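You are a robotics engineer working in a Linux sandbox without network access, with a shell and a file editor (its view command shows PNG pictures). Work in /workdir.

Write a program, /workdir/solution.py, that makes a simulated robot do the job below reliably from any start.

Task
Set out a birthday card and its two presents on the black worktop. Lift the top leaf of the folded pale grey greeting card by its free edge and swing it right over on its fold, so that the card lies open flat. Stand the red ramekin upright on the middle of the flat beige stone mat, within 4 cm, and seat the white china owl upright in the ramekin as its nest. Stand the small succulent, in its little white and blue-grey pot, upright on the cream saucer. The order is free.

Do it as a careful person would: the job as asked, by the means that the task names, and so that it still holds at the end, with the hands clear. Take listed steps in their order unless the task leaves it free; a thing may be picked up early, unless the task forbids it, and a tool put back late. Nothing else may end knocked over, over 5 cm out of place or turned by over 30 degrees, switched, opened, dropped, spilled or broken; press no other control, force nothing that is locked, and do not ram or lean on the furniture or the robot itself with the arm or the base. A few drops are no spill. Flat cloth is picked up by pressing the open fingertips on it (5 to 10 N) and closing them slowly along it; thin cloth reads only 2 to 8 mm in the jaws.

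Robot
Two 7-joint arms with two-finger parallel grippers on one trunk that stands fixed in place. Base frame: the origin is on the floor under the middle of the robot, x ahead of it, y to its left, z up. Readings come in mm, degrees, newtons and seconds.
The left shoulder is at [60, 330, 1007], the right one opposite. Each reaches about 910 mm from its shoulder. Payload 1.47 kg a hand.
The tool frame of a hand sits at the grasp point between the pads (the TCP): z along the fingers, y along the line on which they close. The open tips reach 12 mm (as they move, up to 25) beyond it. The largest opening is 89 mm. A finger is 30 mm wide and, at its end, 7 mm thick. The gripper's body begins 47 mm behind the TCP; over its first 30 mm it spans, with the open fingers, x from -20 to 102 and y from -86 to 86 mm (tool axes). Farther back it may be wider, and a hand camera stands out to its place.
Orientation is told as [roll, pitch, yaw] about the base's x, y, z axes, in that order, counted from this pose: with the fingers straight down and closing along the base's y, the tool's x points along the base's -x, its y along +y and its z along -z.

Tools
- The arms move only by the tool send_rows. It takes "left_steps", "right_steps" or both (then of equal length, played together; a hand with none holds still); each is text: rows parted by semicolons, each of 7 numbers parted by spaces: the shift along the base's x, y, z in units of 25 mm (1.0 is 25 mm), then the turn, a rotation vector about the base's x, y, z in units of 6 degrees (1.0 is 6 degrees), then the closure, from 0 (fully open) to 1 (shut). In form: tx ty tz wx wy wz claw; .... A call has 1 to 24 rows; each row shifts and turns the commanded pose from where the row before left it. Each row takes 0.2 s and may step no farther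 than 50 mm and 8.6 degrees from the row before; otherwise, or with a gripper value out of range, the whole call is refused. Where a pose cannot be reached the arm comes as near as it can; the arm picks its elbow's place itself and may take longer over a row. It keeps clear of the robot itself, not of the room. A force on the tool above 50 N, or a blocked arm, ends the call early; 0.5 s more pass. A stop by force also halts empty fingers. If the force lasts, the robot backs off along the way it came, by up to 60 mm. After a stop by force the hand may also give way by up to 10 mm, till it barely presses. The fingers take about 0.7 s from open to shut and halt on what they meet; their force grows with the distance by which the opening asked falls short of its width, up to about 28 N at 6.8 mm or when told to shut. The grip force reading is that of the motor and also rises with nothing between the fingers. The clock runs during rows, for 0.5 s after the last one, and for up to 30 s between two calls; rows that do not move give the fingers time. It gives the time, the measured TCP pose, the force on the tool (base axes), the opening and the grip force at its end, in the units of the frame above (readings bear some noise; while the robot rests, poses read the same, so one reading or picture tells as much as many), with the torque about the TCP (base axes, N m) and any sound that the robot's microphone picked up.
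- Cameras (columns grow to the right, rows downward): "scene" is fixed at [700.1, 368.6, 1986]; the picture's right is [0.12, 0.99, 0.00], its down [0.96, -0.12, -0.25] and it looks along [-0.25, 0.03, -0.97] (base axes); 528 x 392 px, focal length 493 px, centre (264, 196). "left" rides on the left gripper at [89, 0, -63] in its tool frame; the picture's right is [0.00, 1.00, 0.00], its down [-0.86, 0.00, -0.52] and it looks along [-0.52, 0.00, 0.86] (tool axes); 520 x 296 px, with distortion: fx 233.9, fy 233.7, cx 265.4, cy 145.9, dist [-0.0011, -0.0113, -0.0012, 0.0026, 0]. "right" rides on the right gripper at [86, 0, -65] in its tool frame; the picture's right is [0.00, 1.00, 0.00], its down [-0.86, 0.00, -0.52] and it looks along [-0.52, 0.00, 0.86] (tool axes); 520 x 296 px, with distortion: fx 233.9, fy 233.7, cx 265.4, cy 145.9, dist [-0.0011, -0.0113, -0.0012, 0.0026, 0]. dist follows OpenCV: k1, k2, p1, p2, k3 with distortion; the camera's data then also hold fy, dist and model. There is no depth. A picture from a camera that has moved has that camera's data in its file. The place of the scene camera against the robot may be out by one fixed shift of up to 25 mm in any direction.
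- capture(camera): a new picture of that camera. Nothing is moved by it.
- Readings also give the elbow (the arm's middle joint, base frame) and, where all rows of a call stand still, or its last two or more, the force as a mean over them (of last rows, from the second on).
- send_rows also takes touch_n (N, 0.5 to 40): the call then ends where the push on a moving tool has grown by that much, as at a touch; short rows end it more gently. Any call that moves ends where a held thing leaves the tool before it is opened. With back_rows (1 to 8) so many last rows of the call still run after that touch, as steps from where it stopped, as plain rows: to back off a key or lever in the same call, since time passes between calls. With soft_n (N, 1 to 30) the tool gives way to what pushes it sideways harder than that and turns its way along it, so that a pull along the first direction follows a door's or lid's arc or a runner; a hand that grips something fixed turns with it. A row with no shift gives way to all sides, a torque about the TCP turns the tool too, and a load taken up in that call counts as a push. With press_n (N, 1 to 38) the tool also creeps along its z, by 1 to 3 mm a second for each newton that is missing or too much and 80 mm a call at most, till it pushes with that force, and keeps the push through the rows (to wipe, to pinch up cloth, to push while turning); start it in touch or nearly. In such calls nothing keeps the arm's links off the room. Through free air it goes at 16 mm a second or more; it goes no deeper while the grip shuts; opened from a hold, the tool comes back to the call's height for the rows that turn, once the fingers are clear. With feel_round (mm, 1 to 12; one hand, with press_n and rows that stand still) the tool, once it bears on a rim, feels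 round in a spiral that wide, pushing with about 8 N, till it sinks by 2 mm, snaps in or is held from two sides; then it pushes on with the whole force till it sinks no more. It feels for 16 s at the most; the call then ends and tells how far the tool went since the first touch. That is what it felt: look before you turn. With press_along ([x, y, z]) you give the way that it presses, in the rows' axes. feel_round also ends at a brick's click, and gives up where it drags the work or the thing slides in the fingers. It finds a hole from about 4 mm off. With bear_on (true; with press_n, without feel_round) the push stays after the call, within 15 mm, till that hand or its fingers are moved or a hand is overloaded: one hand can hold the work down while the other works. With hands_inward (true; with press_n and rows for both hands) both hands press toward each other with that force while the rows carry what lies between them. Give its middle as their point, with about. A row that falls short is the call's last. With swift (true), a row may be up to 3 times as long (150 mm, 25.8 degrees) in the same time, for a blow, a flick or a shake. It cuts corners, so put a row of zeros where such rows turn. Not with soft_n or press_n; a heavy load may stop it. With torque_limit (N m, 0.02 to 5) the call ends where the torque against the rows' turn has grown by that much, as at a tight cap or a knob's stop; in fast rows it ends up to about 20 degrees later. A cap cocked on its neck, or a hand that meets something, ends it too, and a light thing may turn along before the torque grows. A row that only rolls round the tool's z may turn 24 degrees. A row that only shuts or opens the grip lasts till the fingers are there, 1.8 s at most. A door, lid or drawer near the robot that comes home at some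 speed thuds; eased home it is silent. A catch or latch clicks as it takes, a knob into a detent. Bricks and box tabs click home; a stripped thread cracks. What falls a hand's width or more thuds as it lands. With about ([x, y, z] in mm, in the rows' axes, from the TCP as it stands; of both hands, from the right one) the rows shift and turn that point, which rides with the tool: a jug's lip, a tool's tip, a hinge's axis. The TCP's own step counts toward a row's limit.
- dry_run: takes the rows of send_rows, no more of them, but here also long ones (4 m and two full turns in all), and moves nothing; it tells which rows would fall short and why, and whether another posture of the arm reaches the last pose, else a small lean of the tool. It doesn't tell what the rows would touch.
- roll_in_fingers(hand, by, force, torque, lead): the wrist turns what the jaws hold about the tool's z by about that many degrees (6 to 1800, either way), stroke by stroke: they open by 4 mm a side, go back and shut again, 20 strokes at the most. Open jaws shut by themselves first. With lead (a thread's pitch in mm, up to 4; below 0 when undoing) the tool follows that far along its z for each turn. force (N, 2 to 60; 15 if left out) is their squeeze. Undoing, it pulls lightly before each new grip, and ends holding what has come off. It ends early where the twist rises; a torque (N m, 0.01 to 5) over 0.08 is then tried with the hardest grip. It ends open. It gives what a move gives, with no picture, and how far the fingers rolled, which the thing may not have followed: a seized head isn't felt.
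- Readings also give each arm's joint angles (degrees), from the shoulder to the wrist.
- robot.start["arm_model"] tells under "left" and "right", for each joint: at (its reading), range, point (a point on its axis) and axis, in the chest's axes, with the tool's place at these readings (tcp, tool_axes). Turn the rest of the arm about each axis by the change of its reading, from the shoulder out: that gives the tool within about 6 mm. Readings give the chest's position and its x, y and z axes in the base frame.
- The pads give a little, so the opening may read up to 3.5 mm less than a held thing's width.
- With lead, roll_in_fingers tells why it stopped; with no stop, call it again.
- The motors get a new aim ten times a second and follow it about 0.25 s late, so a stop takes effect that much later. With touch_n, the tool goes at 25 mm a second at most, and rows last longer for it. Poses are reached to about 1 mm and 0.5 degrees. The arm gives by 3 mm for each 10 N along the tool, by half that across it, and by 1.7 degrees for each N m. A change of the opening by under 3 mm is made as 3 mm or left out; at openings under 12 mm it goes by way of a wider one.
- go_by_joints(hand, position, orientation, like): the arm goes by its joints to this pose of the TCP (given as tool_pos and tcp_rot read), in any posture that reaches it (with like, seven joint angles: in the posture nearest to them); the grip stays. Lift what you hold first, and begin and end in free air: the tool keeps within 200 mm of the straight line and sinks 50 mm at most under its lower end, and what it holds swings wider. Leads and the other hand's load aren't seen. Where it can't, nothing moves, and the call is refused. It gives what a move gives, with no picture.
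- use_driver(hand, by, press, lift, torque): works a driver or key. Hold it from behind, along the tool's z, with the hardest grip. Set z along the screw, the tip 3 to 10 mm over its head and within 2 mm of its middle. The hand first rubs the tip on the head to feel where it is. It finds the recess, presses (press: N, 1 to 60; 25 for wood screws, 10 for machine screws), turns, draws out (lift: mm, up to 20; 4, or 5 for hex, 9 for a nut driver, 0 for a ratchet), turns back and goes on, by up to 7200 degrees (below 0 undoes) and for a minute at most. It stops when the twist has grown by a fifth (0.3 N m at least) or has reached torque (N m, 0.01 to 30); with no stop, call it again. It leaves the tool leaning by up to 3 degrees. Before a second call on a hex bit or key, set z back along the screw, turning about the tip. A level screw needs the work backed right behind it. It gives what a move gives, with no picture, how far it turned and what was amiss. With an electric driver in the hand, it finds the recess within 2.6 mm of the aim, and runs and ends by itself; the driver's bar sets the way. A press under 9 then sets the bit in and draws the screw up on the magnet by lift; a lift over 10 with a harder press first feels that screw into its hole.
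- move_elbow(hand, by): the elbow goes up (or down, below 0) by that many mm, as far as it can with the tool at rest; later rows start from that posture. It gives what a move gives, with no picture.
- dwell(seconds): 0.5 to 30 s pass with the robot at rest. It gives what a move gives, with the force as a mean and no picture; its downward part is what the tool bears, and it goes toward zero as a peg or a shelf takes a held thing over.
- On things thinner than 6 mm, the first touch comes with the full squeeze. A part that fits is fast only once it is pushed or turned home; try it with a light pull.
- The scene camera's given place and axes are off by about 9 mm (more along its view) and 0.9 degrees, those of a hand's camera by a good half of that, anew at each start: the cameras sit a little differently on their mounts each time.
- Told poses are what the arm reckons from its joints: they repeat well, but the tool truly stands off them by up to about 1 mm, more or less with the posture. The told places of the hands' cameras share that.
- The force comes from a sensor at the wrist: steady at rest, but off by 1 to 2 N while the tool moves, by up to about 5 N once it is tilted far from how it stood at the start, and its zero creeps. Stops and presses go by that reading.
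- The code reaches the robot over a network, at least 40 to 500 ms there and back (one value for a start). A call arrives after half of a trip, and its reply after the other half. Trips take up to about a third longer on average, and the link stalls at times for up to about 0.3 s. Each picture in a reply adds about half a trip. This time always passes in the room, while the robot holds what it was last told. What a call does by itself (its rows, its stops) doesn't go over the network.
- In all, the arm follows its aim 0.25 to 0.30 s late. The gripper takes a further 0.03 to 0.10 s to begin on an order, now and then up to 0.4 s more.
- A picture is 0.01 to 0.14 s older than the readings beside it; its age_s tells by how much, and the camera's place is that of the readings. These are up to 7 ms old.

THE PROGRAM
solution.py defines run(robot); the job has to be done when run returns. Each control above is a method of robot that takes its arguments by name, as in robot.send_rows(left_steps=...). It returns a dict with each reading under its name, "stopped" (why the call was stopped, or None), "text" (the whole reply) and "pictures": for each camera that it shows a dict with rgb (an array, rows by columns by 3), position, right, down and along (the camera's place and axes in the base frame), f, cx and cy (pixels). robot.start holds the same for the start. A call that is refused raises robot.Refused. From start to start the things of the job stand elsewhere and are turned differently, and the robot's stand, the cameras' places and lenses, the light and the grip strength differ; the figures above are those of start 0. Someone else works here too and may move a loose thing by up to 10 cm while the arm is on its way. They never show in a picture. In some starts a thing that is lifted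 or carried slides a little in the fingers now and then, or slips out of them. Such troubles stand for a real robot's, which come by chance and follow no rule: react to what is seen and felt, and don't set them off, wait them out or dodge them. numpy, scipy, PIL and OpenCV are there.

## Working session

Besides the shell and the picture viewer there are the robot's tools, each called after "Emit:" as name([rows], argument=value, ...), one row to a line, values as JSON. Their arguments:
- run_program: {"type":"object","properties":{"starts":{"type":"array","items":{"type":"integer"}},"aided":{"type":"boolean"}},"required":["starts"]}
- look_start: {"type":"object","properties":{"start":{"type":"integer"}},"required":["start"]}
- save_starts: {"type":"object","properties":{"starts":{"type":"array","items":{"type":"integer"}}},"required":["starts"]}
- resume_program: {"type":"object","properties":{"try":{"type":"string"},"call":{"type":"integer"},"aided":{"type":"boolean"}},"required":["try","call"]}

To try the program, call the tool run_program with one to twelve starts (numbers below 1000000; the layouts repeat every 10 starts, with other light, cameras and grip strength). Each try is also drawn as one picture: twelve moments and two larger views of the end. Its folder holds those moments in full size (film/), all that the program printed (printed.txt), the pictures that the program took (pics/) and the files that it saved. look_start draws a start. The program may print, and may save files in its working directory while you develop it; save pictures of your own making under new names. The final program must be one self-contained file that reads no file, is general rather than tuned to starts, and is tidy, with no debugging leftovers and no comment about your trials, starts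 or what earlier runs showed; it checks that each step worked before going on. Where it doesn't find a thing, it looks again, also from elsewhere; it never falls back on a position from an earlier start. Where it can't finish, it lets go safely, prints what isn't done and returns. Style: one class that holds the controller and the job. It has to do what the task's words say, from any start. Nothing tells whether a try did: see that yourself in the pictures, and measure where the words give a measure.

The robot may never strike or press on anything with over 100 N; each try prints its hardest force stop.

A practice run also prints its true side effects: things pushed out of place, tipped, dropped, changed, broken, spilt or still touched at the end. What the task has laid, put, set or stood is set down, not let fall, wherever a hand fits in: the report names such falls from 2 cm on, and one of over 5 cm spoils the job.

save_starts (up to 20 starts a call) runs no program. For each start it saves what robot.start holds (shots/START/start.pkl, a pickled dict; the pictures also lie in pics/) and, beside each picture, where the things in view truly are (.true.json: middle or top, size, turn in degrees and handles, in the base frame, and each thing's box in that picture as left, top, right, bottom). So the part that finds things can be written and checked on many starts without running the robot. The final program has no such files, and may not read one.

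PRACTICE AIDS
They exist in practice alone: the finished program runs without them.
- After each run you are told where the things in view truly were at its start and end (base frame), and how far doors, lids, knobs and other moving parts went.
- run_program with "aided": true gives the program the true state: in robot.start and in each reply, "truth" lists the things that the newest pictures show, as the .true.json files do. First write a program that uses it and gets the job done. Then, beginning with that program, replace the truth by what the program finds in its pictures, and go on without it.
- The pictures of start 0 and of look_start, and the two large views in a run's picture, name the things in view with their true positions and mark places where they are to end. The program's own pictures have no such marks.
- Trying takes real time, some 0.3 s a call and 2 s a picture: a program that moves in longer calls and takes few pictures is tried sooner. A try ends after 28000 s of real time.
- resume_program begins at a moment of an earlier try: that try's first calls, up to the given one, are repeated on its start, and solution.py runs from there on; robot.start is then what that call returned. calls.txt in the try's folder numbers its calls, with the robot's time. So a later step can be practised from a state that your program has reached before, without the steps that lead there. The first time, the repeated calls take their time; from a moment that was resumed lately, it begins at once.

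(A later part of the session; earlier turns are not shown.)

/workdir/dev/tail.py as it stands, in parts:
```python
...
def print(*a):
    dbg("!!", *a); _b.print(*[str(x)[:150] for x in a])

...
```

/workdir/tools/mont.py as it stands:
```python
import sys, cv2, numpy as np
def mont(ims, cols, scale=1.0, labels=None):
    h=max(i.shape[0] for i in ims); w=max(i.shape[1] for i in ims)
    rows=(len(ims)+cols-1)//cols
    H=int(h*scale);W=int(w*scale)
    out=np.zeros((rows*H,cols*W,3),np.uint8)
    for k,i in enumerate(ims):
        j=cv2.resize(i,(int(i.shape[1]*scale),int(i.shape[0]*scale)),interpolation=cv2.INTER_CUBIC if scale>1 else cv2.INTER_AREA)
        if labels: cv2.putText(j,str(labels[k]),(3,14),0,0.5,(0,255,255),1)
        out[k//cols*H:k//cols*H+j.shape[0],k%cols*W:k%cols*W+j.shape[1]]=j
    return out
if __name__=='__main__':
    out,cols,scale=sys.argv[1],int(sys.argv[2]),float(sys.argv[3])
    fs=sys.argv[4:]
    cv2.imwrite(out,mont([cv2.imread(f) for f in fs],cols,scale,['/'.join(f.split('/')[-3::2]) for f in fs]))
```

```bash
cd /workdir; sed -n 480,1000p dev/main_x.py
```

```text
        foot, middle = self.at["ramekin"], 35 * UP
        sightings = []
        for distance, swing, aside in ((290, 20, 0.45), (200, 80, -0.3), (200, 150, 0.3), (200, 20, 0)):
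            view = self.view(foot[:3] + middle, distance, swing + twist, aside)
            place, score = self.search("ramekin", [view], foot, (28, 28, 12, 0, 0), (4, 4, 6, 0, 0))[0]
            if score < THINGS["ramekin"].sure:
                raise RuntimeError("the ramekin doesn't show from all sides")
            sightings.append((view.picture, view.axes @ (place[:3] + middle - view.eye)))

        def misfit(guess):
            errors = [guess[:3] / 5, guess[3:6] / 0.4]
            for picture, seen in sightings:
                eye, axes = self.camera(picture, guess[:6])
                error, ray = axes @ ([*guess[6:], foot[2]] + middle - eye) - seen, seen / np.linalg.norm(seen)
                errors.append((error - 0.8 * ray * (ray @ error)) / 0.4)
            return np.concatenate(errors)

        fit = least_squares(misfit, [*np.zeros(6), *foot[:2]])
        if np.abs(fit.fun).max() > 5:
            raise RuntimeError("the views of the ramekin don't agree")
        self.mount = fit.x[:6]
        self.at["ramekin"] = np.array([*fit.x[6:], *foot[2:]])

    # Planning

    @staticmethod
    def hand_balls(opening):
        """Balls (x, y, z, radius) in the tool frame that cover the fingers, the gripper, its camera and the wrist."""
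        balls = [(x, side * (opening / 2 + 7), z, 9)
                 for side in (-1, 1) for x in (-8, 8) for z in (20 - opening ** 2 / 700, -5, -24)]
        balls += [(0, side * (40 + 0.4 * opening), -40 - 0.3 * opening, 12) for side in (-1, 1)]
        balls += [(2, y, -66, 24) for y in (-28, 0, 28)] + [(-42, 0, -90, 20), (89, 0, -78, 22)]
        balls += [(0, 0, -150, 45), (0, 0, -200, 50), (0, 0, -250, 55)]
        return np.array(balls, float)

    def obstacles(self, without):
        """Upright cylinders (x, y, radius, top) that cover the other things."""
        posts = []
        for name, place in self.at.items():
            if name not in (without, "card"):
                thing = THINGS[name]
                radius, top = (thing.top / 2 + 8, 2 * thing.radius) if place[4] else (thing.radius, thing.top)
                posts.append((*place[:2], radius, place[2] + top))
        if without != "card" and "card" in self.at:
            angle = self.at["card"][4]
            for radius, along in itertools.product((40, 85, 130), (-32, 0, 32)):
                x, y, z = self.on_leaf(angle, radius, along)
                posts.append((x, y, 24, z + 17 * np.sin(np.radians(angle))))
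        return np.array(posts).reshape(-1, 4)

    def overhang(self, point, rot, opening):
        """How far each of the hand's balls stands out beyond the farthest thing, toward the wall."""
        balls = self.hand_balls(opening)
        return point[0] + balls[:, :3] @ rot[0] + balls[:, 3] - max(place[0] for place in (*self.at.values(), *self.home.values()))

    def strain(self, name, point, rot):
        """How cramped or stretched the left hand is at a grasp and on its way there, and its reach to spare."""
        posts, balls = self.obstacles(name), self.hand_balls(THINGS[name].opening)
        centres = np.array([point + (balls[:, :3] - [0, 0, back]) @ rot.T for back in (0, 40)])[:, :, None]
        gaps = np.hypot((apart(centres, posts) - posts[:, 2]).clip(0), (centres[..., 2] - posts[:, 3]).clip(0))
        room = (np.minimum(gaps, centres[..., 2] - TABLE + 10) - balls[:, 3:]).min(initial=np.inf)
        reach = min(slack("left", point + 55 * UP, rot), slack("left", point - 95 * rot[:, 2], rot))
        beyond = self.overhang(point, rot, THINGS[name].opening).max()
        return 3 * max(0, 18 - room) + 3 * max(0, 20 - reach) + 0.6 * max(0, beyond - 35), reach

    def best_yaw(self, name, foot, lean, side):
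        """The hand's best turn for holding a thing at foot: its cost, the reach to spare there, and the yaw."""
        thing, liked = THINGS[name], (0, -40, 25, -75)[self.bumps % 4]
        options = []
        for swing in range(15, 121, 5):
            yaw = bearing(foot) - swing
            rot = attitude(yaw, lean)
            cost, reach = self.strain(name, foot[:3] + thing.grip * UP + side * thing.aside * rot[:, 1], rot)
            options.append((cost + 0.1 * abs(yaw - liked) + 0.8 * max(0, 25 - swing), reach, yaw))
        return min(options)

    def plan_grasp(self, name):
        """Lean and side of the grasp that suits both where the thing stands and where it is to go."""
        ends = self.at[name], self.seat(name)
        return min(itertools.product((0, 10, 20, 30, 40), (-1, 1) if THINGS[name].aside else (0,)),
                   key=lambda grasp: 0.25 * grasp[0] + sum(self.best_yaw(name, foot, *grasp)[0] for foot in ends))

    def rightings(self, name):
        """Ways to take a fallen present by its upper part and turn it upright over a free place.

        The ways without a rise only turn it round, with its foot away from the robot, for a second go.
        """
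        thing, place = THINGS[name], self.at[name]
        axis = turn("z", place[3])[:, 0]
        centre = place[:3] + thing.radius * UP + (thing.grip - thing.top / 2) * axis
        near = SHOULDER["left"] + turn("z", bearing(place)) @ np.array([380, 0, 90.0])
        known = np.array(list(self.at.values()))
        shifts = sorted(itertools.product(range(-150, 151, 50), repeat=2), key=np.linalg.norm)
        feet = [self.standing(name, (place + [*shift, 0, 0, 0]).clip(known.min(0), known.max(0))) for shift in shifts]
        feet = [foot for foot in feet if self.is_free(name, foot)][:7]
        for flip, roll, (slant, rise) in itertools.product((0, 180), (0, -15, 15), ((40, 90), (52, 90), (0, 0), (-20, 0))):
            sign = 1 if flip else -1
            first = bearing(place) - (bearing(place) - place[3] - flip) % 360, sign * slant, roll
            point, rot = centre + (9 if roll else 3) * UP, attitude(*first)
            hover = point - 90 * rot[:, 2]
            if max(self.overhang(p, rot, WIDE)[-3:].max() for p in (point, hover)) > 60:
                continue
            hold = (centre - point) @ rot + (-thing.grip * axis if rise else place[:3] - centre) @ attitude(*first[:2])
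            approach = sweep([*near, bearing(place) - 40, 0, 0], [*near, *first], 4)
            approach += [(np.array([hover[0] - 50, hover[1], TABLE + 150]), rot), (hover, rot)]
            for foot, aim in itertools.product(feet, (-90, -60, -30, 30, 60, 90)):
                last = bearing(foot) - (aim + flip + 180 - 2 * rise) % 360, sign * (slant - rise), 0
                goal = foot[:3] - attitude(*last) @ hold
                turning = sweep([*point + 30 * UP, *first], [*goal + 20 * UP, *last], 7)
                poses = [(point, rot), *turning, (goal, attitude(*last))]
                strains = [self.strain(name, *pose)[0] for pose in poses[::2]]
                cost = strains[0] + sum(strains) / 2 + 0.1 * (apart(foot, place) + abs(last[0] - first[0])) + abs(roll) / 2
                if max(strains) < 120 and max(self.overhang(*pose, WIDE)[-3:].max() for pose in poses) <= 60:
                    yield SimpleNamespace(cost=cost + (0 if rise else 90 + 0.3 * abs(aim)),
                                          approach=approach, poses=poses, hold=hold, lean=last[1])

    def plan_righting(self, name):
        for plan in sorted(self.rightings(name), key=lambda plan: plan.cost)[:40]:
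            rows = self.rows("left", plan.approach + plan.poses, 999, 180)
            if "fall short" not in self.robot.dry_run(left_steps=";".join(rows))["text"]:
                return plan
        raise RuntimeError(f"the fallen {name} is out of reach")

    def route(self, goal, last_yaw):
        """Hand poses that take the load to a place above goal, low over the worktop and round the other things."""
        load, start = self.load, self.foot()[:3]
        rot = self.pose("left")[1]
        first_yaw = np.degrees(np.arctan2(-rot[0, 1], rot[1, 1]))
        radius, posts = THINGS[load.name].radius, self.obstacles(load.name)
        balls = self.hand_balls(load.width)
        offsets = np.vstack([(balls[:, :3] - load.hold) @ attitude(0, load.lean).T, radius * UP])
        radii = np.append(balls[:, 3], radius)
        span = goal[:2] - start[:2]

        def yaw_at(xy):
            return first_yaw + (last_yaw - first_yaw) * (1 - ((goal[:2] - xy) @ span / max(span @ span, 1)).clip(0, 1))

        def height_at(xy, margin):
            """A post asks for height where the hand or its load is near it, and nearer than when it was picked up."""
            xy = np.vstack([load.trail[1][:2], xy])
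            turned = np.exp(1j * np.radians(yaw_at(xy)))[:, None] * (offsets[:, 0] + 1j * offsets[:, 1])
            need = np.full(len(xy), TABLE + LOW)
            for x, y, post_radius, top in posts:
                gap = np.abs((xy - [x, y]) @ [[1], [1j]] + turned) - post_radius - radii
                over = top + 18 + radii - offsets[:, 2] - 4 * (gap - margin).clip(0)
                need = np.maximum(need, (over * (gap < np.maximum(gap[0] - 1, 9))).max(1))
            return need[1:]

        ends = np.array([load.trail[0][:2], start[:2], goal[:2]])
        xs, ys = map(np.arange, ends.min(0) - [40, 100], ends.max(0) + [20, 100], (10, 10))
        cells = np.stack(np.meshgrid(xs, ys, indexing="ij"), -1).reshape(-1, 2)
        cost = 1 + (height_at(cells, 15) - TABLE - LOW) / 10 + (height_at(cells, 45) - TABLE - LOW) / 150
        depth = cells[:, 0] - min(place[0] for place in self.home.values())
        cost += np.where(depth < -5, 0.3, depth / 600)
        index = np.arange(len(cells)).reshape(len(xs), len(ys))
        links = []
        for dx, dy in ((0, 1), (1, 0), (1, 1), (1, -1), (1, 2), (1, -2), (2, 1), (2, -1)):
            a = index[:len(xs) - dx, max(0, -dy):len(ys) - max(0, dy)].ravel()
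            b = a + dx * len(ys) + dy
            links.append((np.hypot(dx, dy) * (cost[a] + cost[b]), a, b))
        weights, a, b = map(np.concatenate, zip(*links))
        path, last = [apart(cells, start).argmin()], apart(cells, goal).argmin()
        towards = dijkstra(coo_matrix((weights, (a, b)), (len(cells),) * 2), False, last, True)[1]
        while path[-1] != last:
            path.append(towards[path[-1]])
        xy = np.vstack([start[:2], cells[path[1:-1]], goal[:2]])
        xy[1:-1] = (xy[:-2] + xy[1:-1] + xy[2:]) / 3
        rots = [attitude(yaw, load.lean) for yaw in yaw_at(xy)]
        return [(np.array([*p, z]) - rot @ load.hold, rot) for p, z, rot in zip(xy, height_at(xy, 15), rots)]

    # The presents

    def seat(self, name):
        base = THINGS[name].base
        return self.at[base][:3] + THINGS[base].seat * UP

    def foot(self):
        """The place of the thing in the hand."""
        point, rot = self.pose("left")
        return np.array([*point + rot @ self.load.hold, 0, 0])

    def is_free(self, name, foot):
        posts = self.obstacles(name)
        return (apart(posts, foot) - posts[:, 2] > THINGS[name].radius + 5).all()

    def grasp(self, name, point, rot):
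        """Goes along the fingers to a pose round a present and shuts them on it."""
        if self.follow("left", [(point - 80 * rot[:, 2], rot), (point, rot)], step=5, touch_n=5):
            self.bumps += 1
            raise RuntimeError(f"the fingers touched something on their way round the {name}")
        self.confirm(name, 6)
        least, most = THINGS[name].widths
        if not least < self.grip("left", 0) < most:
            raise RuntimeError(f"the fingers missed the {name}")
        self.seated.discard(name)
        self.bumps = 0

    def pick(self, name):
        if self.at[name][4]:
            raise RuntimeError(f"the {name} lies on its side")
        thing = THINGS[name]
        lean, side = self.plan_grasp(name)
        rot = attitude(self.best_yaw(name, self.at[name], lean, side)[2], lean)
        hold = -thing.grip * UP @ rot - [0, side * thing.aside, 0]
        self.travel(self.at[name][:3] - rot @ (hold + [0, 0, 105]), rot, thing.opening)
        self.confirm(name, 15)
        self.grasp(name, self.at[name][:3] - rot @ hold, rot)
        point, rot = self.pose("left")
        hold[[0, 2]] = ((self.at[name][:3] - point) @ rot)[[0, 2]]
        self.take(name, hold, lean, side)

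    def take(self, name, hold, lean, side):
        """Notes the load: hold is its foot in the tool frame, trail the places that it has passed."""
        trail = [self.home.setdefault(name, self.at[name]), self.at[name]]
        self.load = SimpleNamespace(name=name, hold=hold, lean=lean, side=side, width=self.width("left"), slid=0, trail=trail)

    def is_held(self):
        return abs(self.width("left") - self.load.width) < 5

    def watch_load(self):
        """Sees how far the load has slid down in the fingers; gives the view past it."""
        load, foot, view = self.load, self.foot(), self.look()
        slides = np.arange(0, min(THINGS[load.name].top - THINGS[load.name].grip, foot[2] - TABLE) + 16, 1.5)
        scores = self.match(load.name, foot - np.outer(slides, [0, 0, 1, 0, 0]), [view])
        slide = slides[scores.argmax()] if scores.max() > max(scores[:3].max() + 0.12, 0.3) else 0
        load.hold = load.hold - slide * UP @ self.pose("left")[1]
        load.slid += slide
        self.hide(view, self.outline(load.name, self.foot()[None], view.eye)[0][0])
        return view

    def carry(self):
        """Takes the load over its base in short stages, with a look at it and at the things round it after each."""
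        load = self.load
        base = THINGS[load.name].base
        for stage in range(30):
            goal = self.seat(load.name)
            _, reach, yaw = self.best_yaw(load.name, goal, load.lean, load.side)
            if reach < -5:
                raise RuntimeError(f"the {base} is out of reach with this grasp")
            poses = self.route(goal, yaw)
            count = 1 if stage == 0 else 6 if len(poses) > 9 else 9
            self.follow("left", poses[:count], step=25 if stage else 12)
            if not self.is_held():
                raise RuntimeError(f"the {load.name} slipped out")
            view = self.watch_load()
            load.trail.append(self.foot())
            if load.slid > 14 and self.is_free(load.name, self.foot()):
                raise RuntimeError(f"the {load.name} slid in the fingers")
            seen = {name: self.spot(name, [view]) for name in self.at if name != load.name}
            if base in self.seated and not self.is_done(base):
                raise RuntimeError(f"the {base} has left its place")
            if count >= len(poses) and apart(self.foot(), self.seat(load.name)) < 3.5:
                if not seen[base]:
                    raise RuntimeError(f"the {base} doesn't show under the {load.name}")
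                return
        raise RuntimeError(f"the {load.name} doesn't get over the {base}")

    def lower(self, floor):
        """Lowers the load till it is borne; gives how far above the floor that happened."""
        point, rot = self.pose("left")
        drop = max(self.foot()[2] - floor, 0)
        depths = (*np.arange(5, drop - 8, 5), *np.arange(max(drop - 8, 2), point[2] - floor - 22, 2))
        if not self.follow("left", [(point - depth * UP, rot) for depth in depths], miss=20, touch_n=3):
            return -np.inf
        return self.foot()[2] - floor

    def release(self):
        name = self.load.name
        self.at[name] = self.standing(name, self.foot())
        self.load = None
        self.grip("left", THINGS[name].opening)
        self.rise("left")

    def set_down(self):
        """Sets the load down at the last free place on its way; what has slipped is let go where it is."""
        name, place = self.load.name, self.foot()
        if self.is_held():
            self.watch_load()
            places = [self.foot(), *self.load.trail[::-1]]
            place = next((p for p in places if self.is_free(name, p)), places[-1])
        try:
            if apart(place, self.foot()) > 5:
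                yaw = self.best_yaw(name, place, self.load.lean, self.load.side)[2]
                self.follow("left", self.route(place, yaw), step=25)
        finally:
            if self.width("left") > 2:
                self.lower(self.standing(name, self.foot())[2])
            self.release()

    def stand_up(self, name):
        """Turns a fallen present upright just over the worktop, with the elbow kept high, and sets it down."""
        plan = self.plan_righting(name)
        self.follow("left", plan.approach[:-1])
        if self.follow("left", plan.approach[-1:], step=10, touch_n=6):
            raise RuntimeError(f"the hand touched something on its way to the {name}")
        self.confirm(name, 10)
        self.grasp(name, *plan.poses[0])
        self.take(name, plan.hold, plan.lean, 0)
        for pose in plan.poses[1:-1]:
            self.now = self.robot.move_elbow(hand="left", by=100)
            if self.follow("left", [pose], step=12, touch_n=12) or not self.is_held():
                raise RuntimeError(f"the {name} can't be turned upright")
        self.lower(self.standing(name, self.foot())[2])
        self.release()
        self.rest("left", bearing(self.at[name]))
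        self.find(name)

    def put(self, name):
        """Puts a present on its base; if the ramekin has to move with the owl in it, takes the owl out first."""
        if name == "ramekin" and "owl" in self.seated:
            self.find("owl")
            self.pick("owl")
            self.set_down()
        self.find(THINGS[name].base)
        self.find(name)
        if self.at[name][4]:
            self.stand_up(name)
        self.pick(name)
        self.carry()
        if not -12 < self.lower(self.seat(name)[2]) < 22:
            raise RuntimeError(f"the {name} didn't come to stand on the {THINGS[name].base}")
        self.release()
        self.seated.add(name)
        self.find(name)

    # The card

    def on_leaf(self, angle, radius, along=0.0):
        card = self.at["card"]
        return card[:3] + turn("xz", [angle, card[3]]) @ np.array([along, radius, 1.0])

    def at_edge(self, angle, radius, tilt, skew=0.0, along=0.0):
        """Hand pose at the top leaf's free edge, with the fingers in the plane of a leaf at angle tilt."""
        return self.on_leaf(angle, radius, along), turn("yxz", [-skew, tilt - 90, self.at["card"][3]]) @ DOWN

    def pinch(self, hand):
        if not 0.15 < self.grip(hand, 0) < 3:
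            raise RuntimeError(f"the {hand} hand missed the card's edge")

    def raise_leaf(self):
        """The left hand takes the free edge and lifts it as far as the lower leaf stays down by itself."""
        angle = self.at["card"][4]
        point, rot = self.at_edge(angle, LEAF + 55, angle)
        self.travel(point + 80 * UP, rot, 36)
        self.follow("left", [(point, rot)])
        self.confirm("card", 10)
        self.follow("left", [self.at_edge(angle, LEAF + 2, angle)], step=15)
        self.confirm("card", 8)
        self.pinch("left")
        self.follow("left", [self.at_edge(a, LEAF + 3, a) for a in np.linspace(angle, 57, 23)[1:]])
        self.grip("left", 28)
        self.at["card"][4] = 57

    def hold_card(self):
        """The left hand's shut fingertips press lightly on the lower leaf."""
        frame = turn("z", self.at["card"][3])
        rot = frame @ turn("x", -40) @ DOWN
        self.travel(self.on_leaf(0, 182, 12) + 100 * UP, rot, 0)
        self.confirm("card", 10)
        self.follow("left", [(self.on_leaf(0, 122, 12) + 8 * UP - 25 * rot[:, 2], rot)], step=25)
        if not self.shift("left", -16 * UP, step=1.5, touch_n=3):
            raise RuntimeError("the fingertips didn't meet the card")
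        self.confirm("card", 8)

    def room_for_card(self):
        """The least shift that gives the card a clear place to lie open."""
        card, posts = self.at["card"], self.obstacles("card")
        shifts = np.array(list(itertools.product(range(-20, 61, 4), range(-32, 151, 4), [0])), float)
        local = (posts[:, :2] - card[:2] - shifts[:, None, :2]) @ turn("z", card[3])[:2, :2]
        gaps = (np.linalg.norm((np.abs(local) - [SPINE / 2, LEAF]).clip(0), axis=2) - posts[:, 2]).min(1)
        if gaps[~shifts.any(1)] > 5:
            return np.zeros(3)
        return shifts[(np.linalg.norm(shifts, axis=1) + 20 * (12 - gaps).clip(0)).argmin()]

    def swing_leaf(self):
        """The right hand takes the free edge and swings it over, to where the leaf sinks flat by its own weight."""
        def reachable(angle):
            for skew in range(0, 50, 5):
                point, rot = self.at_edge(angle, LEAF + 2, max(angle, 90), skew, -15)
                if min(slack("right", point, rot), slack("right", point - 60 * rot[:, 2], rot)) > 20:
                    break
            return point, rot, skew

        angle = self.at["card"][4]
        upright = max(angle, 90)
        self.rest("right", 45)
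        self.opening["right"] = 40
        point, rot, _ = reachable(angle)
        self.follow("right", [(point - 60 * rot[:, 2], rot)])
        self.follow("right", [reachable(a)[:2] for a in np.linspace(angle, upright, 7)], step=15)
        self.pinch("right")
        skew = reachable(upright)[2]
        self.follow("right", [self.at_edge(a, LEAF + 2, a, skew, -15) for a in np.linspace(upright, 158, 15)[1:]])
        self.grip("right", 20)
        point, rot = self.pose("right")
        self.follow("right", [(point - 40 * rot[:, 2], rot)], step=10)
        self.follow("right", [(point - 40 * rot[:, 2] + 130 * UP, attitude(0, 10))])
        self.rest("right")

    def open_card(self):
        """Takes the card on stage by stage, from how it is seen to lie."""
        for _ in range(6):
            self.find("card")
            angle, shift = self.at["card"][4], self.room_for_card()
            if self.is_done("card"):
                return
            if angle < 50:
                self.raise_leaf()
            elif shift.any():
                self.hold_card()
                self.shift("left", shift, step=3, press_n=4, press_along=[0, 0, -1])
                self.at["card"][:3] += shift
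            elif angle < 150:
                self.hold_card()
                self.swing_leaf()
        raise RuntimeError("the card doesn't come to lie open flat")

    # The job

    def let_go(self):
        """Frees both hands and takes them clear."""
        if self.load:
            self.set_down()
        for hand in ("right", "left"):
            if self.opening[hand] == 0 and self.width(hand) > 0.15:
                self.grip(hand, 28)
            self.rest(hand)

    def attempt(self, action, *arguments):
        """Does something and tells whether it went without trouble."""
        try:
            action(*arguments)
        except (RuntimeError, self.robot.Refused) as trouble:
            print("Trouble:", trouble)
            return False
        return True

    def is_done(self, name):
        if name == "card":
            return name in self.at and self.at[name][4] > 175
        thing = THINGS[name]
        known = name in self.seated and name in self.at and thing.base in self.at
        return known and not self.at[name][4] and apart(self.at[name], self.at[thing.base]) < thing.off

    def work(self):
        """Works on the first goal that isn't met, looks over the worktop, and so on till none is left."""
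        self.overview(["mat", "saucer", "succulent", "owl", "card"])
        tries = dict.fromkeys(GOALS, TRIES)
        while name := next((name for name in GOALS if tries[name] and not self.is_done(name)), None):
            tries[name] -= 1
            if not (self.attempt(self.open_card) if name == "card" else self.attempt(self.put, name)):
                self.attempt(self.let_go)
            self.attempt(self.overview, [name for name in THINGS if name in self.at])

    def run(self):
        self.attempt(self.let_go)
        if any(self.attempt(self.calibrate, 10 * count) for count in range(TRIES)):
            self.attempt(self.work)
        self.attempt(self.let_go)
        undone = [GOALS[name] for name in GOALS if not self.is_done(name)]
        print("Not done: " + ", ".join(undone) if undone else "All done.")


def run(robot):
    Job(robot).run()
```

```bash
cd /workdir; cat dev/tail.py; cat tools/build.sh tools/sum.sh; cat tools/ev3.py; cat tools/show.py; ls runs | tail -30
```

```text
# ---------------- dev logging (not part of the final program)
import pickle as _pk, time as _time, builtins as _b
np.set_printoptions(suppress=True, precision=1, linewidth=200)
_DBG = open("dbg.txt", "w")
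def dbg(*a):
    _DBG.write(" ".join(str(x) for x in a) + "\n"); _DBG.flush()
def print(*a):
    dbg("!!", *a); _b.print(*[str(x)[:150] for x in a])

class _Spy:
    def __init__(self, robot):
        self._r = robot; self.truth = {}; self.job = None; self.Refused = robot.Refused; self.start = robot.start; self.note(robot.start)
    def note(self, o):
        if o.get("stopped"): dbg("    stop", o["stopped"][:40], o["left_tool_pos"], o["left_force"], o["left_torque"])
        if o.get("left_elbow") and (o["left_elbow"][2] < 1150 or o["right_elbow"][2] < 1080):
            dbg("    elbow", o["left_elbow"], o["right_elbow"], o["left_joint angles"], o["left_tcp_rot"], o["left_force"], o["left_grip_width"])
        names = {"white china owl": "owl", "small succulent": "succulent", "stone plant mat": "mat", "greeting card": "card", "greeting card back leaf": "leaf"}
        for t in o.get("truth") or []:
            n = names.get(t["name"], t["name"])
            if "top" in t:
                if n != "saucer": continue
                t = dict(centre=t["top"], foot_top_z=[t["top"][2] - 6], yaw=t["yaw"], tilt=0)
            old = self.truth.get(n); j = self.job
            if old and n in THINGS and not (j and j.load and j.load.name == n) and np.hypot(*(np.array(old["centre"]) - t["centre"])[:2]) > 6:
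                dbg("!! MOVED", n, old["centre"], old["yaw"], "->", t["centre"], t["yaw"], "t", o.get("t"), "tcp", o.get("left_tool_pos"))
            self.truth[n] = t
        return o
    def __getattr__(self, k):
        f = getattr(self._r, k)
        return lambda **kw: self.note(f(**kw)) if k != "dry_run" else (lambda r: (dbg("    dry", r["text"][:150]), r)[1])(f(**kw))
    def true(self, n):
        t = self.truth
        if n == "card":
            if "leaf" not in t: return None
            l = t["leaf"]; return np.array([*l["pivot"][:2], TABLE, np.degrees(np.arctan2(l["axis"][1], l["axis"][0])), l["now"]])
        if n not in t: return None
        z = t[n]["centre"][2] - dict(ramekin=23, owl=48, succulent=46.5, mat=4).get(n, 0)
        return np.array([*t[n]["centre"][:2], TABLE if n == "saucer" else z, t[n]["yaw"] if n == "mat" else 0, 0])

class _Dev(Job):
    log = []
    def err(self, n, p):
        t = self.robot.true(n)
        if t is None: return ""
        e = p - t; e[3] = (e[3] + 90) % 180 - 90
        return f"err {e[[0,1,2,3,4] if n == 'card' else [0,1,2]]}" + (" !! BIG" if np.abs(e).max() > 6 else "")
    def look(self):
        import sys
        v = super().look(); p = v.picture; f = sys._getframe(1); tag = []
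        while f and len(tag) < 4:
            if f.f_code.co_name not in ("w", "<lambda>"): tag.append(f.f_code.co_name)
            f = f.f_back
        self.log.append(dict(tag="<".join(tag), cam="left", pic={k: x for k, x in p.items() if k != "rgb"}, png=cv2.imencode(".png", p["rgb"])[1], truth=dict(self.robot.truth),
            at={k: x.copy() for k, x in self.at.items()}, mount=self.mount, load=self.load and (self.load.name, self.load.hold.copy()),
            state={k: x for k, x in self.now.items() if k not in ("pictures", "truth", "text", "arm_model")}))
        dbg(f"#{len(self.log) - 1} t={self.now['t']}", "<".join(tag), np.array(self.now["left_tool_pos"]), "j3", self.now["left_joint angles"][2])
        return v
    def spot(self, name, views):
        was = self.at[name]; t0 = _time.process_time(); s = super().spot(name, views)
        if s or _time.process_time() - t0 > .1: dbg("    spot", name, "seen" if s else "no", round(float(self.match(name, self.at[name][None], views)[0]), 2), round(float(self.match(name, self.at[name][None], views, True)[0]), 2), self.err(name, self.at[name]), "!! JUMP" if apart(was, self.at[name]) > 12 else "", f"{_time.process_time() - t0:.1f}s")
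        return s
    def candidates(self, name, views):
        c = super().candidates(name, views); dbg("    cand", name, [(p[:2].round().tolist(), round(float(s), 2)) for p, s in c], self.err(name, c[0][0])); return c
    def posture(self, name, views):
        p = super().posture(name, views); dbg("    posture", name, p, round(float(self.match(name, p[None], views)[0]), 2), "true", self.robot.truth.get(name)) if p[4] else 0; return p
    def plan_righting(self, name):
        t0 = _time.process_time(); r = super().plan_righting(name)
        dbg("righting", name, self.at[name], [(p.round().tolist(), Rotation.from_matrix(R @ DOWN).as_euler("xyz", degrees=True).round().tolist()) for p, R in (r.poses[0], r.poses[-1])], [round(self.strain(name, *q)[0]) for q in r.poses], f"{_time.process_time() - t0:.1f}s"); return r
    def knock(self, name, direction):
        self.find(name); d = turn("z", direction)[:, 0]; p = self.at[name][:3]
        rot = attitude(bearing(p) - 30, 10)
        self.travel(p - 55 * d + 170 * UP, rot, 0); self.follow("left", [(p - 55 * d + 95 * UP, rot), (p + 25 * d + 95 * UP, rot)], step=10)
        self.robot.dwell(seconds=2); self.rise("left"); self.rest("left")
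    def overview(self, names):
        super().overview(names)
        if KNOCK and not hasattr(self, "knocked"):
            self.knocked = 1; self.knock(KNOCK[0], KNOCK[1] if KNOCK[1] is not None else (self.robot.start["left_tool_pos"][0] * 977) % 360); super().overview(list(self.at))
    def calibrate(self, twist):
        if MOUNT: self.mount = np.array(MOUNT); self.overview(["mat", "ramekin"]); self.seated.add("ramekin"); return
        super().calibrate(twist); dbg("mount", self.mount.round(2).tolist(), self.err("ramekin", self.at["ramekin"]))
    def plan_grasp(self, name):
        g = super().plan_grasp(name); dbg("grasp", name, g, np.array(self.best_yaw(name, self.at[name], *g)), np.array(self.best_yaw(name, self.seat(name), *g))); return g
    def watch_load(self):
        try: return super().watch_load()
        finally:
            n = self.load.name; dbg("    load", n, "slid", self.load.slid, "h", round(self.foot()[2] - TABLE), self.err(n, self.foot()), "tilt", self.robot.truth.get(n, {}).get("tilt"), "w", self.width("left"), "F", self.now["left_force"])
    def lower(self, floor):
        r = super().lower(floor); dbg("    lower", self.load.name, round(float(r), 1), self.err(self.load.name, self.foot()), "F", self.now["left_force"], "w", self.width("left"), "tilt", self.robot.truth.get(self.load.name, {}).get("tilt")); return r
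    def pinch(self, hand):
        try: super().pinch(hand)
        finally: dbg("    pinch", hand, self.width(hand), self.err("card", self.at["card"]).replace("!! BIG", ""), self.now[hand + "_joint angles"])
    def room_for_card(self):
        r = super().room_for_card(); dbg("card", self.at["card"], "shift", r); return r

ONLY = None
KNOCK = None
MOUNT = None
def run(robot):
    if ONLY:
        for k in list(GOALS):
            if k not in ONLY: del GOALS[k]
    spy = _Spy(robot); job = spy.job = _Dev(spy)
    try: job.run()
    finally:
        _pk.dump(job.log, open("log.pkl", "wb")); dbg("END t", job.now["t"], "pictures", len(job.log), "cpu", round(_time.process_time()))
#!/bin/sh
cd /workdir; cat dev/main.py dev/tail.py > solution.py; python3 -c "import ast;ast.parse(open('solution.py').read())"
#!/bin/sh
for d in /workdir/runs/$1_*; do echo "== $(basename $d) $(tail -1 $d/dbg.txt)"; grep "!! MOVED\|Trouble\|posture\|righting\|Not done\|elbow\|slid [1-9]" $d/dbg.txt | cut -c1-150 | awk '!(/slid/ && s==$4) {print} /slid/ {s=$4}' | head -${2:-10}; done
import sys; sys.path.insert(0,'/workdir/tools'); sys.path.insert(0,'/workdir/dev')
import main_x; sys.modules['main']=main_x
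from ev2 import *
np.set_printoptions(suppress=True,precision=2,linewidth=200)
lams=(0,1,1.8)
res=collections.defaultdict(list)
for r,i,e in entries(['022_*','013_*','014_start6[3]','014_start7[02]','021_*']):
    if e['load'] or not e['mount'].any() or i>100: continue
    j=job_at(e); v=None
    for n in ('owl','succulent','saucer','mat','ramekin'):
        if n not in e['truth'] or e['truth'][n].get('tilt',0)>20: continue
        t=true(e,n)
        if not ('inspect' in e['tag'] or 'confirm' in e['tag']): continue
        v=v or j.look()
        px,ray=j.project(v,t[:3]+[0,0,M.THINGS[n].top/2])
        if abs(ray[0])>.25 or abs(ray[1])>.5 or (t[:3]-v.eye)@v.axes[2]<0: continue
        for b in ('mat','saucer','ramekin'):
            if b in e['truth']: j.at[b]=true(e,b)
        row=[]
        for lam in lams:
            M.LAM=lam
            g=t+np.array([(a,b,0,0,0) for a in range(-4,5,2) for b in range(-4,5,2)])
            s=j.match(n,g,[v]).max()
            g=j.standing(n,t+np.array([(a,b,0,0,0) for a in range(-100,101,5) for b in range(-100,101,5) if max(abs(a),abs(b))>12]))
            row+=[s,j.match(n,g,[v]).max()]
        kind='grasp' if e['tag'].startswith('confirm<grasp') or (e['state']['left_tool_pos'][2]<1000) else 'view'
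        res[n+(' nest' if n=='owl' and t[2]>920 else ''),kind].append((r,i,np.array(row)))
for k,v in sorted(res.items()):
    A=np.array([x[2] for x in v]); print(k,len(v),'true min',A[:,0::2].min(0),'p10',np.percentile(A[:,0::2],10,axis=0),'false max',A[:,1::2].max(0),'p90',np.percentile(A[:,1::2],90,axis=0),'margin min',(A[:,0::2]-A[:,1::2]).min(0))
    for x in sorted(v,key=lambda x:x[2][4]-x[2][5])[:2]: print('     ',x[0],x[1],x[2])
import sys; sys.path.insert(0,'/workdir/tools'); sys.path.insert(0,'/workdir/dev')
import numpy as np, cv2, importlib
from logs import load
from mont import mont
import main as M
class Fake:
    Refused=Exception
    def __init__(s,e): s.e=e; s.start=e['state']
    def capture(s,camera): return {"pictures":{"left":s.e['pic']}}
def job_at(e):
    j=M.Job(Fake(e)); j.mount=e['mount']; j.at={k:v.copy() for k,v in e['at'].items()}
    return j
def draw(e,names=None,scale=1):
    j=job_at(e); v=j.look()
    im=np.ascontiguousarray(e['pic']['rgb'][...,::-1]).copy()
    mask=v.edges[:v.rows,:,2]
    im[mask<.5]=(im[mask<.5]*0.6+np.array([60,0,0])).astype(np.uint8)
    for n,p in j.at.items():
        if names and n not in names: continue
        if e['load'] and e['load'][0]==n:
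            pt,rot=j.pose('left'); p=np.array([*pt+rot@e['load'][1],0,0])
        pts,d,sh,l=j.outline(n,p[None],v.eye)
        px=j.project(v,pts)[0][0]; sh=(sh+0*pts[...,0])[0]
        for (u,w),s in zip(px,sh):
            if abs(u)<2000 and abs(w)<2000: cv2.circle(im,(int(round(u)),int(round(w))),1,(0,255,0) if s else (0,0,255),-1)
    return im
if __name__=='__main__':
    L=load(sys.argv[1]+'/log.pkl'); idx=[int(a) for a in sys.argv[2:]]
    cv2.imwrite('/workdir/view/a.png',mont([draw(L[i]) for i in idx],3 if len(idx)>4 else 2,1.0,[f"{i} {L[i]['tag'][:28]}" for i in idx]))
013_start63
013_start65
013_start66
013_start67
014_start63
014_start68
014_start69
014_start70
014_start72
014_start74
015_start74
016_start74
017_start74
018_start74
019_start74
020_start74
021_start81
021_start86
021_start87
021_start89
022_start90
022_start91
022_start92
022_start93
022_start94
022_start95
022_start96
022_start97
022_start98
022_start99
```

```bash
cd /workdir; grep -n "JUMP\|Trouble" runs/022_start94/dbg.txt | head -12; sed -n '/grasp owl/,+14p' runs/022_start94/dbg.txt | head -24 | cut -c1-160; echo; sed -n '/grasp succulent/,+14p' runs/022_start92/dbg.txt | head -40 | cut -c1-160; grep -h "^grasp succulent" runs/022_*/dbg.txt | head -20
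```

```text
44:!! Trouble: the ramekin is no longer where it was
48:    spot ramekin seen 0.5 0.51 err [-0.2  2.   0. ] !! JUMP 0.5s
109:    spot owl seen 0.48 0.48 err [17.8 -1.1  0. ] !! BIG !! JUMP 0.2s
110:!! Trouble: the owl is no longer where it was
115:    spot owl seen 0.53 0.53 err [ 0.9 -0.3  0. ] !! JUMP 0.1s
128:    spot owl seen 0.49 0.49 err [19.  -0.6  0. ] !! BIG !! JUMP 0.2s
129:!! Trouble: the owl is no longer where it was
134:    spot owl seen 0.53 0.53 err [1.  0.1 0. ] !! JUMP 0.1s
147:    spot owl seen 0.47 0.47 err [17.8 -1.   0. ] !! BIG !! JUMP 0.2s
148:!! Trouble: the owl is no longer where it was
153:    spot owl seen 0.51 0.51 err [1.3 0.5 0. ] !! JUMP 0.7s
166:    spot owl seen 0.5 0.5 err [18.  -0.6  0. ] !! BIG !! JUMP 0.3s
grasp owl (20, 0) [  0.7 126.6  -7.4] [23.3 36.4  2.4]
#39 t=155.4 confirm<pick<put<attempt [ 610.8  519.  1075.7] j3 -18.3
    spot owl seen 0.48 0.48 err [2.8 0.2 0. ]  0.2s
#40 t=160.9 confirm<grasp<pick<put [647.1 514.7 977.5] j3 -16.6
    spot owl seen 0.48 0.48 err [17.8 -1.1  0. ] !! BIG !! JUMP 0.2s
!! Trouble: the owl is no longer where it was
#41 t=168.1 survey<overview<overview<attempt [ 354.2  256.8 1286. ] j3 7.7
#42 t=170.7 survey<overview<overview<attempt [ 340.6  442.5 1287.2] j3 -6.2
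#43 t=172.5 survey<overview<overview<attempt [ 220.3  587.  1287. ] j3 -21.1
    spot ramekin seen 0.54 0.55 err [2.7 2.3 0. ]  0.1s
    spot owl seen 0.53 0.53 err [ 0.9 -0.3  0. ] !! JUMP 0.1s
    spot succulent seen 0.65 0.67 err [0.7 0.1 0.5]  0.1s
    spot saucer seen 0.87 0.87 err [-0.8  1.7  0. ]  0.0s
    spot mat seen 0.75 0.75 err [-3.6 -1.3  0. ]  0.0s
    spot card seen 0.57 0.57 err [1.3 0.8 0.  0.2 1.6]  0.9s
grasp owl (20, 0) [  0.7 126.7  -7.4] [23.3 36.5  2.4]
#46 t=182.8 confirm<pick<put<attempt [ 611.1  519.8 1076.2] j3 -16.2
    spot owl seen 0.46 0.46 err [ 1.5 -0.1  0. ]  0.2s
#47 t=189.1 confirm<grasp<pick<put [645.8 513.5 975.9] j3 -14.7
    spot owl seen 0.49 0.49 err [19.  -0.6  0. ] !! BIG !! JUMP 0.2s
!! Trouble: the owl is no longer where it was
#48 t=197.3 survey<overview<overview<attempt [ 353.8  257.  1286.6] j3 5.7
#49 t=199.1 survey<overview<overview<attempt [ 341.1  444.3 1287. ] j3 -8.2
#50 t=200.9 survey<overview<overview<attempt [ 220.1  586.1 1287.3] j3 -21.0

grasp succulent (20, 0) [  2.4 169.  -23.7] [ 16.9 103.  -49.4]
#46 t=187.4 confirm<pick<put<attempt [ 601.3  357.6 1061.4] j3 15.9
    spot succulent seen 0.8 0.8 err [-0.6 -0.4  0.5]  0.0s
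!! Trouble: the fingers touched something on their way round the succulent
#47 t=202.6 survey<overview<overview<attempt [ 354.2  257.6 1286.2] j3 7.5
#48 t=205.5 survey<overview<overview<attempt [ 340.7  443.  1287.2] j3 -6.1
#49 t=207.6 survey<overview<overview<attempt [ 219.6  587.3 1288. ] j3 -21.4
    spot ramekin seen 0.46 0.55 err [-3.1 -1.2  0. ]  0.1s
    spot owl seen 0.5 0.5 err [-1.1 -0.7  0. ]  0.6s
    spot succulent seen 0.76 0.76 err [-2.3 -0.8  0.5]  0.1s
    spot saucer seen 0.89 0.89 err [-4.6  0.6  0. ]  0.0s
    spot mat seen 0.7 0.72 err [-7.  -5.8  0. ] !! BIG  0.0s
    spot card seen 0.67 0.67 err [-1.9  0.1  0.   0.1  0.6]  0.0s
#50 t=213.9 view<inspect<find<put [ 590.9   81.4 1103.2] j3 32.3
    spot saucer seen 0.9 0.9 err [-1.2  0.4  0. ]  0.0s
grasp succulent (20, 0) [  0.6 161.3 -33.7] [ 12.9 103.  -49.4]
#52 t=219.8 confirm<pick<put<attempt [ 604.4  363.2 1061.4] j3 16.3
    spot succulent seen 0.76 0.76 err [-0.6 -0.2  0.5]  0.0s
#53 t=226.2 confirm<grasp<pick<put [635.  343.9 962. ] j3 17.1
    spot succulent seen 0.58 0.58 err [ 0.5 -0.9  0.5]  0.0s
#54 t=229.5 watch_load<watch_load<carry<put [634.9 343.9 985.3] j3 16.8
    load succulent slid 0 h 23 err [ 0.7 -0.3  0.5] tilt 0 w 77.9 F [-0.3, -0.1, -2.7]
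    spot saucer seen 0.35 0.79 err [-2.9  4.2  0. ]  0.1s
#55 t=232.0 watch_load<watch_load<carry<put [614.7 278.7 984.8] j3 19.5
    load succulent slid 0 h 23 err [ 0.8 -1.   0. ] tilt 1 w 77.9 F [-0.1, 0.2, -2.7]
    spot saucer seen 0.44 0.84 err [-2.6  2.9  0. ]  0.2s
#56 t=234.6 watch_load<watch_load<carry<put [615.3 227.1 985.7] j3 21.5
    load succulent slid 0 h 23 err [ 1.  -0.2  0.9] tilt 0 w 77.9 F [-0.1, -0.1, -2.8]
    spot saucer seen 0.39 0.88 err [-2.   3.1  0. ]  0.1s
#57 t=237.0 watch_load<watch_load<carry<put [625.5 167.  999.9] j3 23.4
grasp succulent (10, 0) [  1.8 180.7 -18.2] [  3.8  63.7 -38.2]
grasp succulent (20, 0) [  2.7 248.1 -27.4] [ 23.   88.2 -57.7]
grasp succulent (20, 0) [  2.4 169.  -23.7] [ 16.9 103.  -49.4]
grasp succulent (20, 0) [  0.6 161.3 -33.7] [ 12.9 103.  -49.4]
grasp succulent (20, 0) [  2.7 266.1 -26.8] [ 19.1  78.2 -57.8]
grasp succulent (0, 0) [  3.9 137.8 -38.9] [  5.9  75.4 -59.3]
grasp succulent (20, 0) [  1.7 133.  -17.1] [  3.6 136.7 -36.4]
grasp succulent (20, 0) [  2.5 104.1 -19.3] [  3.4 137.4 -33.8]
grasp succulent (10, 0) [  8.8  43.3 -32.2] [  5.2  47.7 -52.5]
grasp succulent (20, 0) [  2.4 227.  -23.6] [ 13.9  96.  -44.9]
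grasp succulent (0, 0) [  4.  107.7 -39.9] [  5.9  70.4 -58.9]
```

```bash
cd /workdir; cat tools/ev2.py | head -40; cat tools/logs.py; ls runs | wc -l; du -sh runs; df -h /workdir | tail -1
```

```text
import sys,glob; sys.path.insert(0,'/workdir/tools')
from show import *
import collections
def true(e,n):
    t=e['truth']
    if n=='card':
        l=t['leaf']; return np.array([*l['pivot'][:2],910,np.degrees(np.arctan2(l['axis'][1],l['axis'][0])),l['now']])
    z=t[n]['centre'][2]-dict(ramekin=23,owl=48,succulent=46.5,mat=4).get(n,0)
    return np.array([*t[n]['centre'][:2],910 if n=='saucer' else z,t[n]['yaw'] if n=='mat' else 0,0])
def entries(pats):
    for f in sorted(sum((glob.glob('/workdir/runs/'+p+'/log.pkl') for p in pats),[])):
        for i,e in enumerate(load(f)):
            if e['mount'] is None: e['mount']=np.zeros(6)
            if e['truth']: yield f.split('/')[-2],i,e
import pickle, cv2, numpy as np
def load(path):
    L=pickle.load(open(path,'rb'))
    for e in L:
        e['pic']['rgb']=cv2.imdecode(e['png'],1)
    return L
57
2.1G	runs
/dev/vda        252G  3.5G   78G   5% /
```

```bash
cd /workdir; ls runs/022_start92 | head; awk '$0 ~ /18[5-9]\.|19[0-9]\./' runs/022_start92/calls.txt | cut -c1-260 | head; grep -h "^grasp succulent" runs/0{1,2}*/dbg.txt | awk '{print $3}' | sort | uniq -c; grep -l "touched something" runs/*/dbg.txt; grep -h "touched something" runs/*/dbg.txt | sort | uniq -c; python3 tools/show.py runs/022_start92 46 52 53 54
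```

```text
calls.txt
dbg.txt
film
film.png
log.pkl
pics
printed.txt
solution.py
101 185.3 s send_rows
102 185.5 s capture
103 187.4 s send_rows
104 187.6 s capture
105 193.2 s send_rows
106 195.0 s go_by_joints
107 197.2 s send_rows
108 198.4 s send_rows
      7 (0,
     12 (10,
      7 (20,
runs/013_start62/dbg.txt
runs/013_start67/dbg.txt
runs/014_start68/dbg.txt
runs/014_start69/dbg.txt
runs/021_start81/dbg.txt
runs/022_start90/dbg.txt
runs/022_start92/dbg.txt
      4 !! Trouble: the fingers touched something on their way round the owl
      9 !! Trouble: the fingers touched something on their way round the ramekin
      1 !! Trouble: the fingers touched something on their way round the succulent
```

View /workdir/view/a.png

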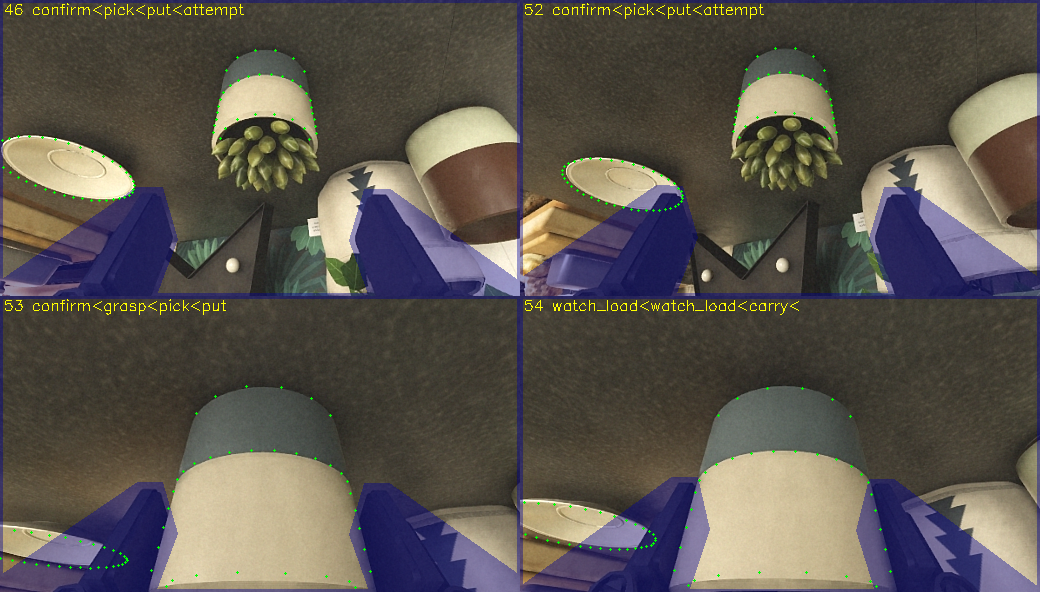

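```bash
cd /workdir; for r in 021_start81 022_start90; do grep -B4 -A2 "touched something" runs/$r/dbg.txt | cut -c1-170 | head -16; done; cat > solution.py <<'E'
def run(robot):
    s = robot.start
    print(s["stopped"]); print(s["left_tool_pos"], s["left_tcp_rot"], s["left_force"], s["left_torque"])
E
```

```text
    dry every row is in reach
righting owl [ 494.1  391.2  910.  -134.1   90. ] [([481.0, 378.0, 944.0], [0.0, 52.0, -134.0]), ([443.0, 444.0, 977.0], [-0.0, -38.0, -74.0])] [64, 64, 37, 0, 0, 0, 0, 0
#39 t=174.0 confirm<stand_up<put<attempt [432.7 326.6 999.4] j3 8.1
    spot owl seen 0.65 0.65 err [-2.1 -0.2 18. ] !! BIG  0.0s
!! Trouble: the fingers touched something on their way round the owl
#40 t=186.0 survey<overview<overview<attempt [ 353.9  256.7 1286.8] j3 7.4
#41 t=187.9 survey<overview<overview<attempt [ 340.   443.8 1286.6] j3 -6.6
--
    dry every row is in reach
righting owl [ 494.4  391.4  910.  -134.3   90. ] [([481.0, 378.0, 944.0], [0.0, 52.0, -134.0]), ([444.0, 444.0, 977.0], [-0.0, -38.0, -74.0])] [50, 50, 21, 0, 0, 0, 0, 0
#45 t=212.1 confirm<stand_up<put<attempt [431.9 326.3 999.8] j3 8.7
    spot owl seen 0.67 0.67 err [-1.6 -0.7 18. ] !! BIG  0.1s
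!! Trouble: the fingers touched something on their way round the owl
#46 t=223.1 survey<overview<overview<attempt [ 354.1  256.5 1287.6] j3 7.4
#47 t=224.9 survey<overview<overview<attempt [ 341.5  443.9 1287.3] j3 -6.9
grasp owl (10, 0) [  2.7  70.4 -27.1] [20.3 45.7  0.9]
#32 t=159.1 confirm<pick<put<attempt [ 658.1  422.5 1080.9] j3 -1.4
    spot owl seen 0.62 0.62 err [ 1.2 -0.2  0. ]  0.0s
!! MOVED owl [672.0, 416.0, 958.0] -82.0 -> [705.0, 481.0, 958.0] -87.0 t 164.5 tcp [668.4, 418.6, 1012.1]
!! Trouble: the fingers touched something on their way round the owl
#33 t=174.5 survey<overview<overview<attempt [ 353.8  256.3 1286.4] j3 7.8
#34 t=177.3 survey<overview<overview<attempt [ 340.2  444.4 1287.3] j3 -6.4
```

Emit:
resume_program(try="022_start92", call=105, aided=true)

```text
start 92: the program ran to its end; ended at 193 s after 0 calls; force stops 0; side effects: small succulent is still touched; picture: runs/023_start92/film.png
truly, at the start (base frame, mm): greeting card back leaf middle [400.0, 145.0, 951.0], turned to 31.9 degrees (shut 0.0, open 180.0); ramekin middle [476.0, 407.0, 933.0], turned -150.0 degrees; stone plant mat middle [552.0, 748.0, 914.0], turned 148.0 degrees; white china owl middle [613.0, 456.0, 958.0], turned -79.0 degrees; ramekin top [476.0, 407.0, 918.0], turned -150.0 degrees; small succulent middle [636.0, 343.0, 956.0], turned -138.0 degrees; saucer top [649.0, 63.0, 916.0], turned 18.0 degrees; greeting card middle [400.0, 157.0, 910.0], turned 0.0 degrees; front left hob knob middle [360.0, -255.0, 862.0], turned to 0.0 degrees (shut 0.0, open -270.0); saucer middle [649.0, 63.0, 920.0], turned 18.0 degrees
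truly, at the end (base frame, mm): greeting card back leaf middle [400.0, 145.0, 951.0], turned to 31.9 degrees (shut 0.0, open 180.0); ramekin middle [550.0, 746.0, 941.0], turned -134.0 degrees; stone plant mat middle [552.0, 748.0, 914.0], turned 148.0 degrees; white china owl middle [547.0, 747.0, 974.0], turned -61.0 degrees; ramekin top [550.0, 746.0, 926.0], turned -134.0 degrees; small succulent middle [636.0, 343.0, 956.0], turned -139.0 degrees; saucer top [649.0, 63.0, 916.0], turned 18.0 degrees; two-tone candle jar middle [777.0, 511.0, 965.0], turned -90.0 degrees; ivy in a canvas pot middle [846.0, 411.0, 1076.0], turned -90.0 degrees; left unit top drawer middle [555.0, 193.0, 764.0], slid to 0.0 (shut 0.0, open 420.0); saucer middle [649.0, 63.0, 920.0], turned 18.0 degrees; greeting card middle [400.0, 157.0, 910.0], turned 0.0 degrees; scone middle [688.0, -368.0, 985.0]; scone middle [729.0, -396.0, 1024.0]; rear left hob knob middle [360.0, -325.0, 862.0], turned to 0.0 degrees (shut 0.0, open -270.0); scone middle [743.0, -433.0, 1064.0]
truly, parts that move: greeting card back leaf turns from 0 (shut) to 180 (open) degrees: 31.9 at the start, 31.9 to 31.9 on the way, 31.9 at the end; front left hob knob turns from 0 (shut) to -270 (open) degrees: 0 at the start, 0 to 0 on the way, 0 at the end; rear left hob knob turns from 0 (shut) to -270 (open) degrees: 0 at the start, 0 to 0 on the way, 0 at the end; rear right hob knob turns from 0 (shut) to -270 (open) degrees: 0 at the start, 0 to 0 on the way, 0 at the end; front right hob knob turns from 0 (shut) to -270 (open) degrees: 0 at the start, 0 to 0 on the way, 0 at the end; star lamp button slides from 0 (shut) to 4 (open) mm: -0 at the start, -0 to -0 on the way, -0 at the end; left unit top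 drawer slides from 0 (shut) to 420 (open) mm: 0 at the start, 0 to 0 on the way, 0 at the end
stopped in row 22 (left hand): the force on the tool changed by as much as was asked; the commanded pose now lies on the row's line, as far along as the tool got
[635.1, 342.5, 962.4] [0.1, -20.0, -23.6] [-0.4, 0.3, 0.9] [0.0, 0.0, 0.01]
```

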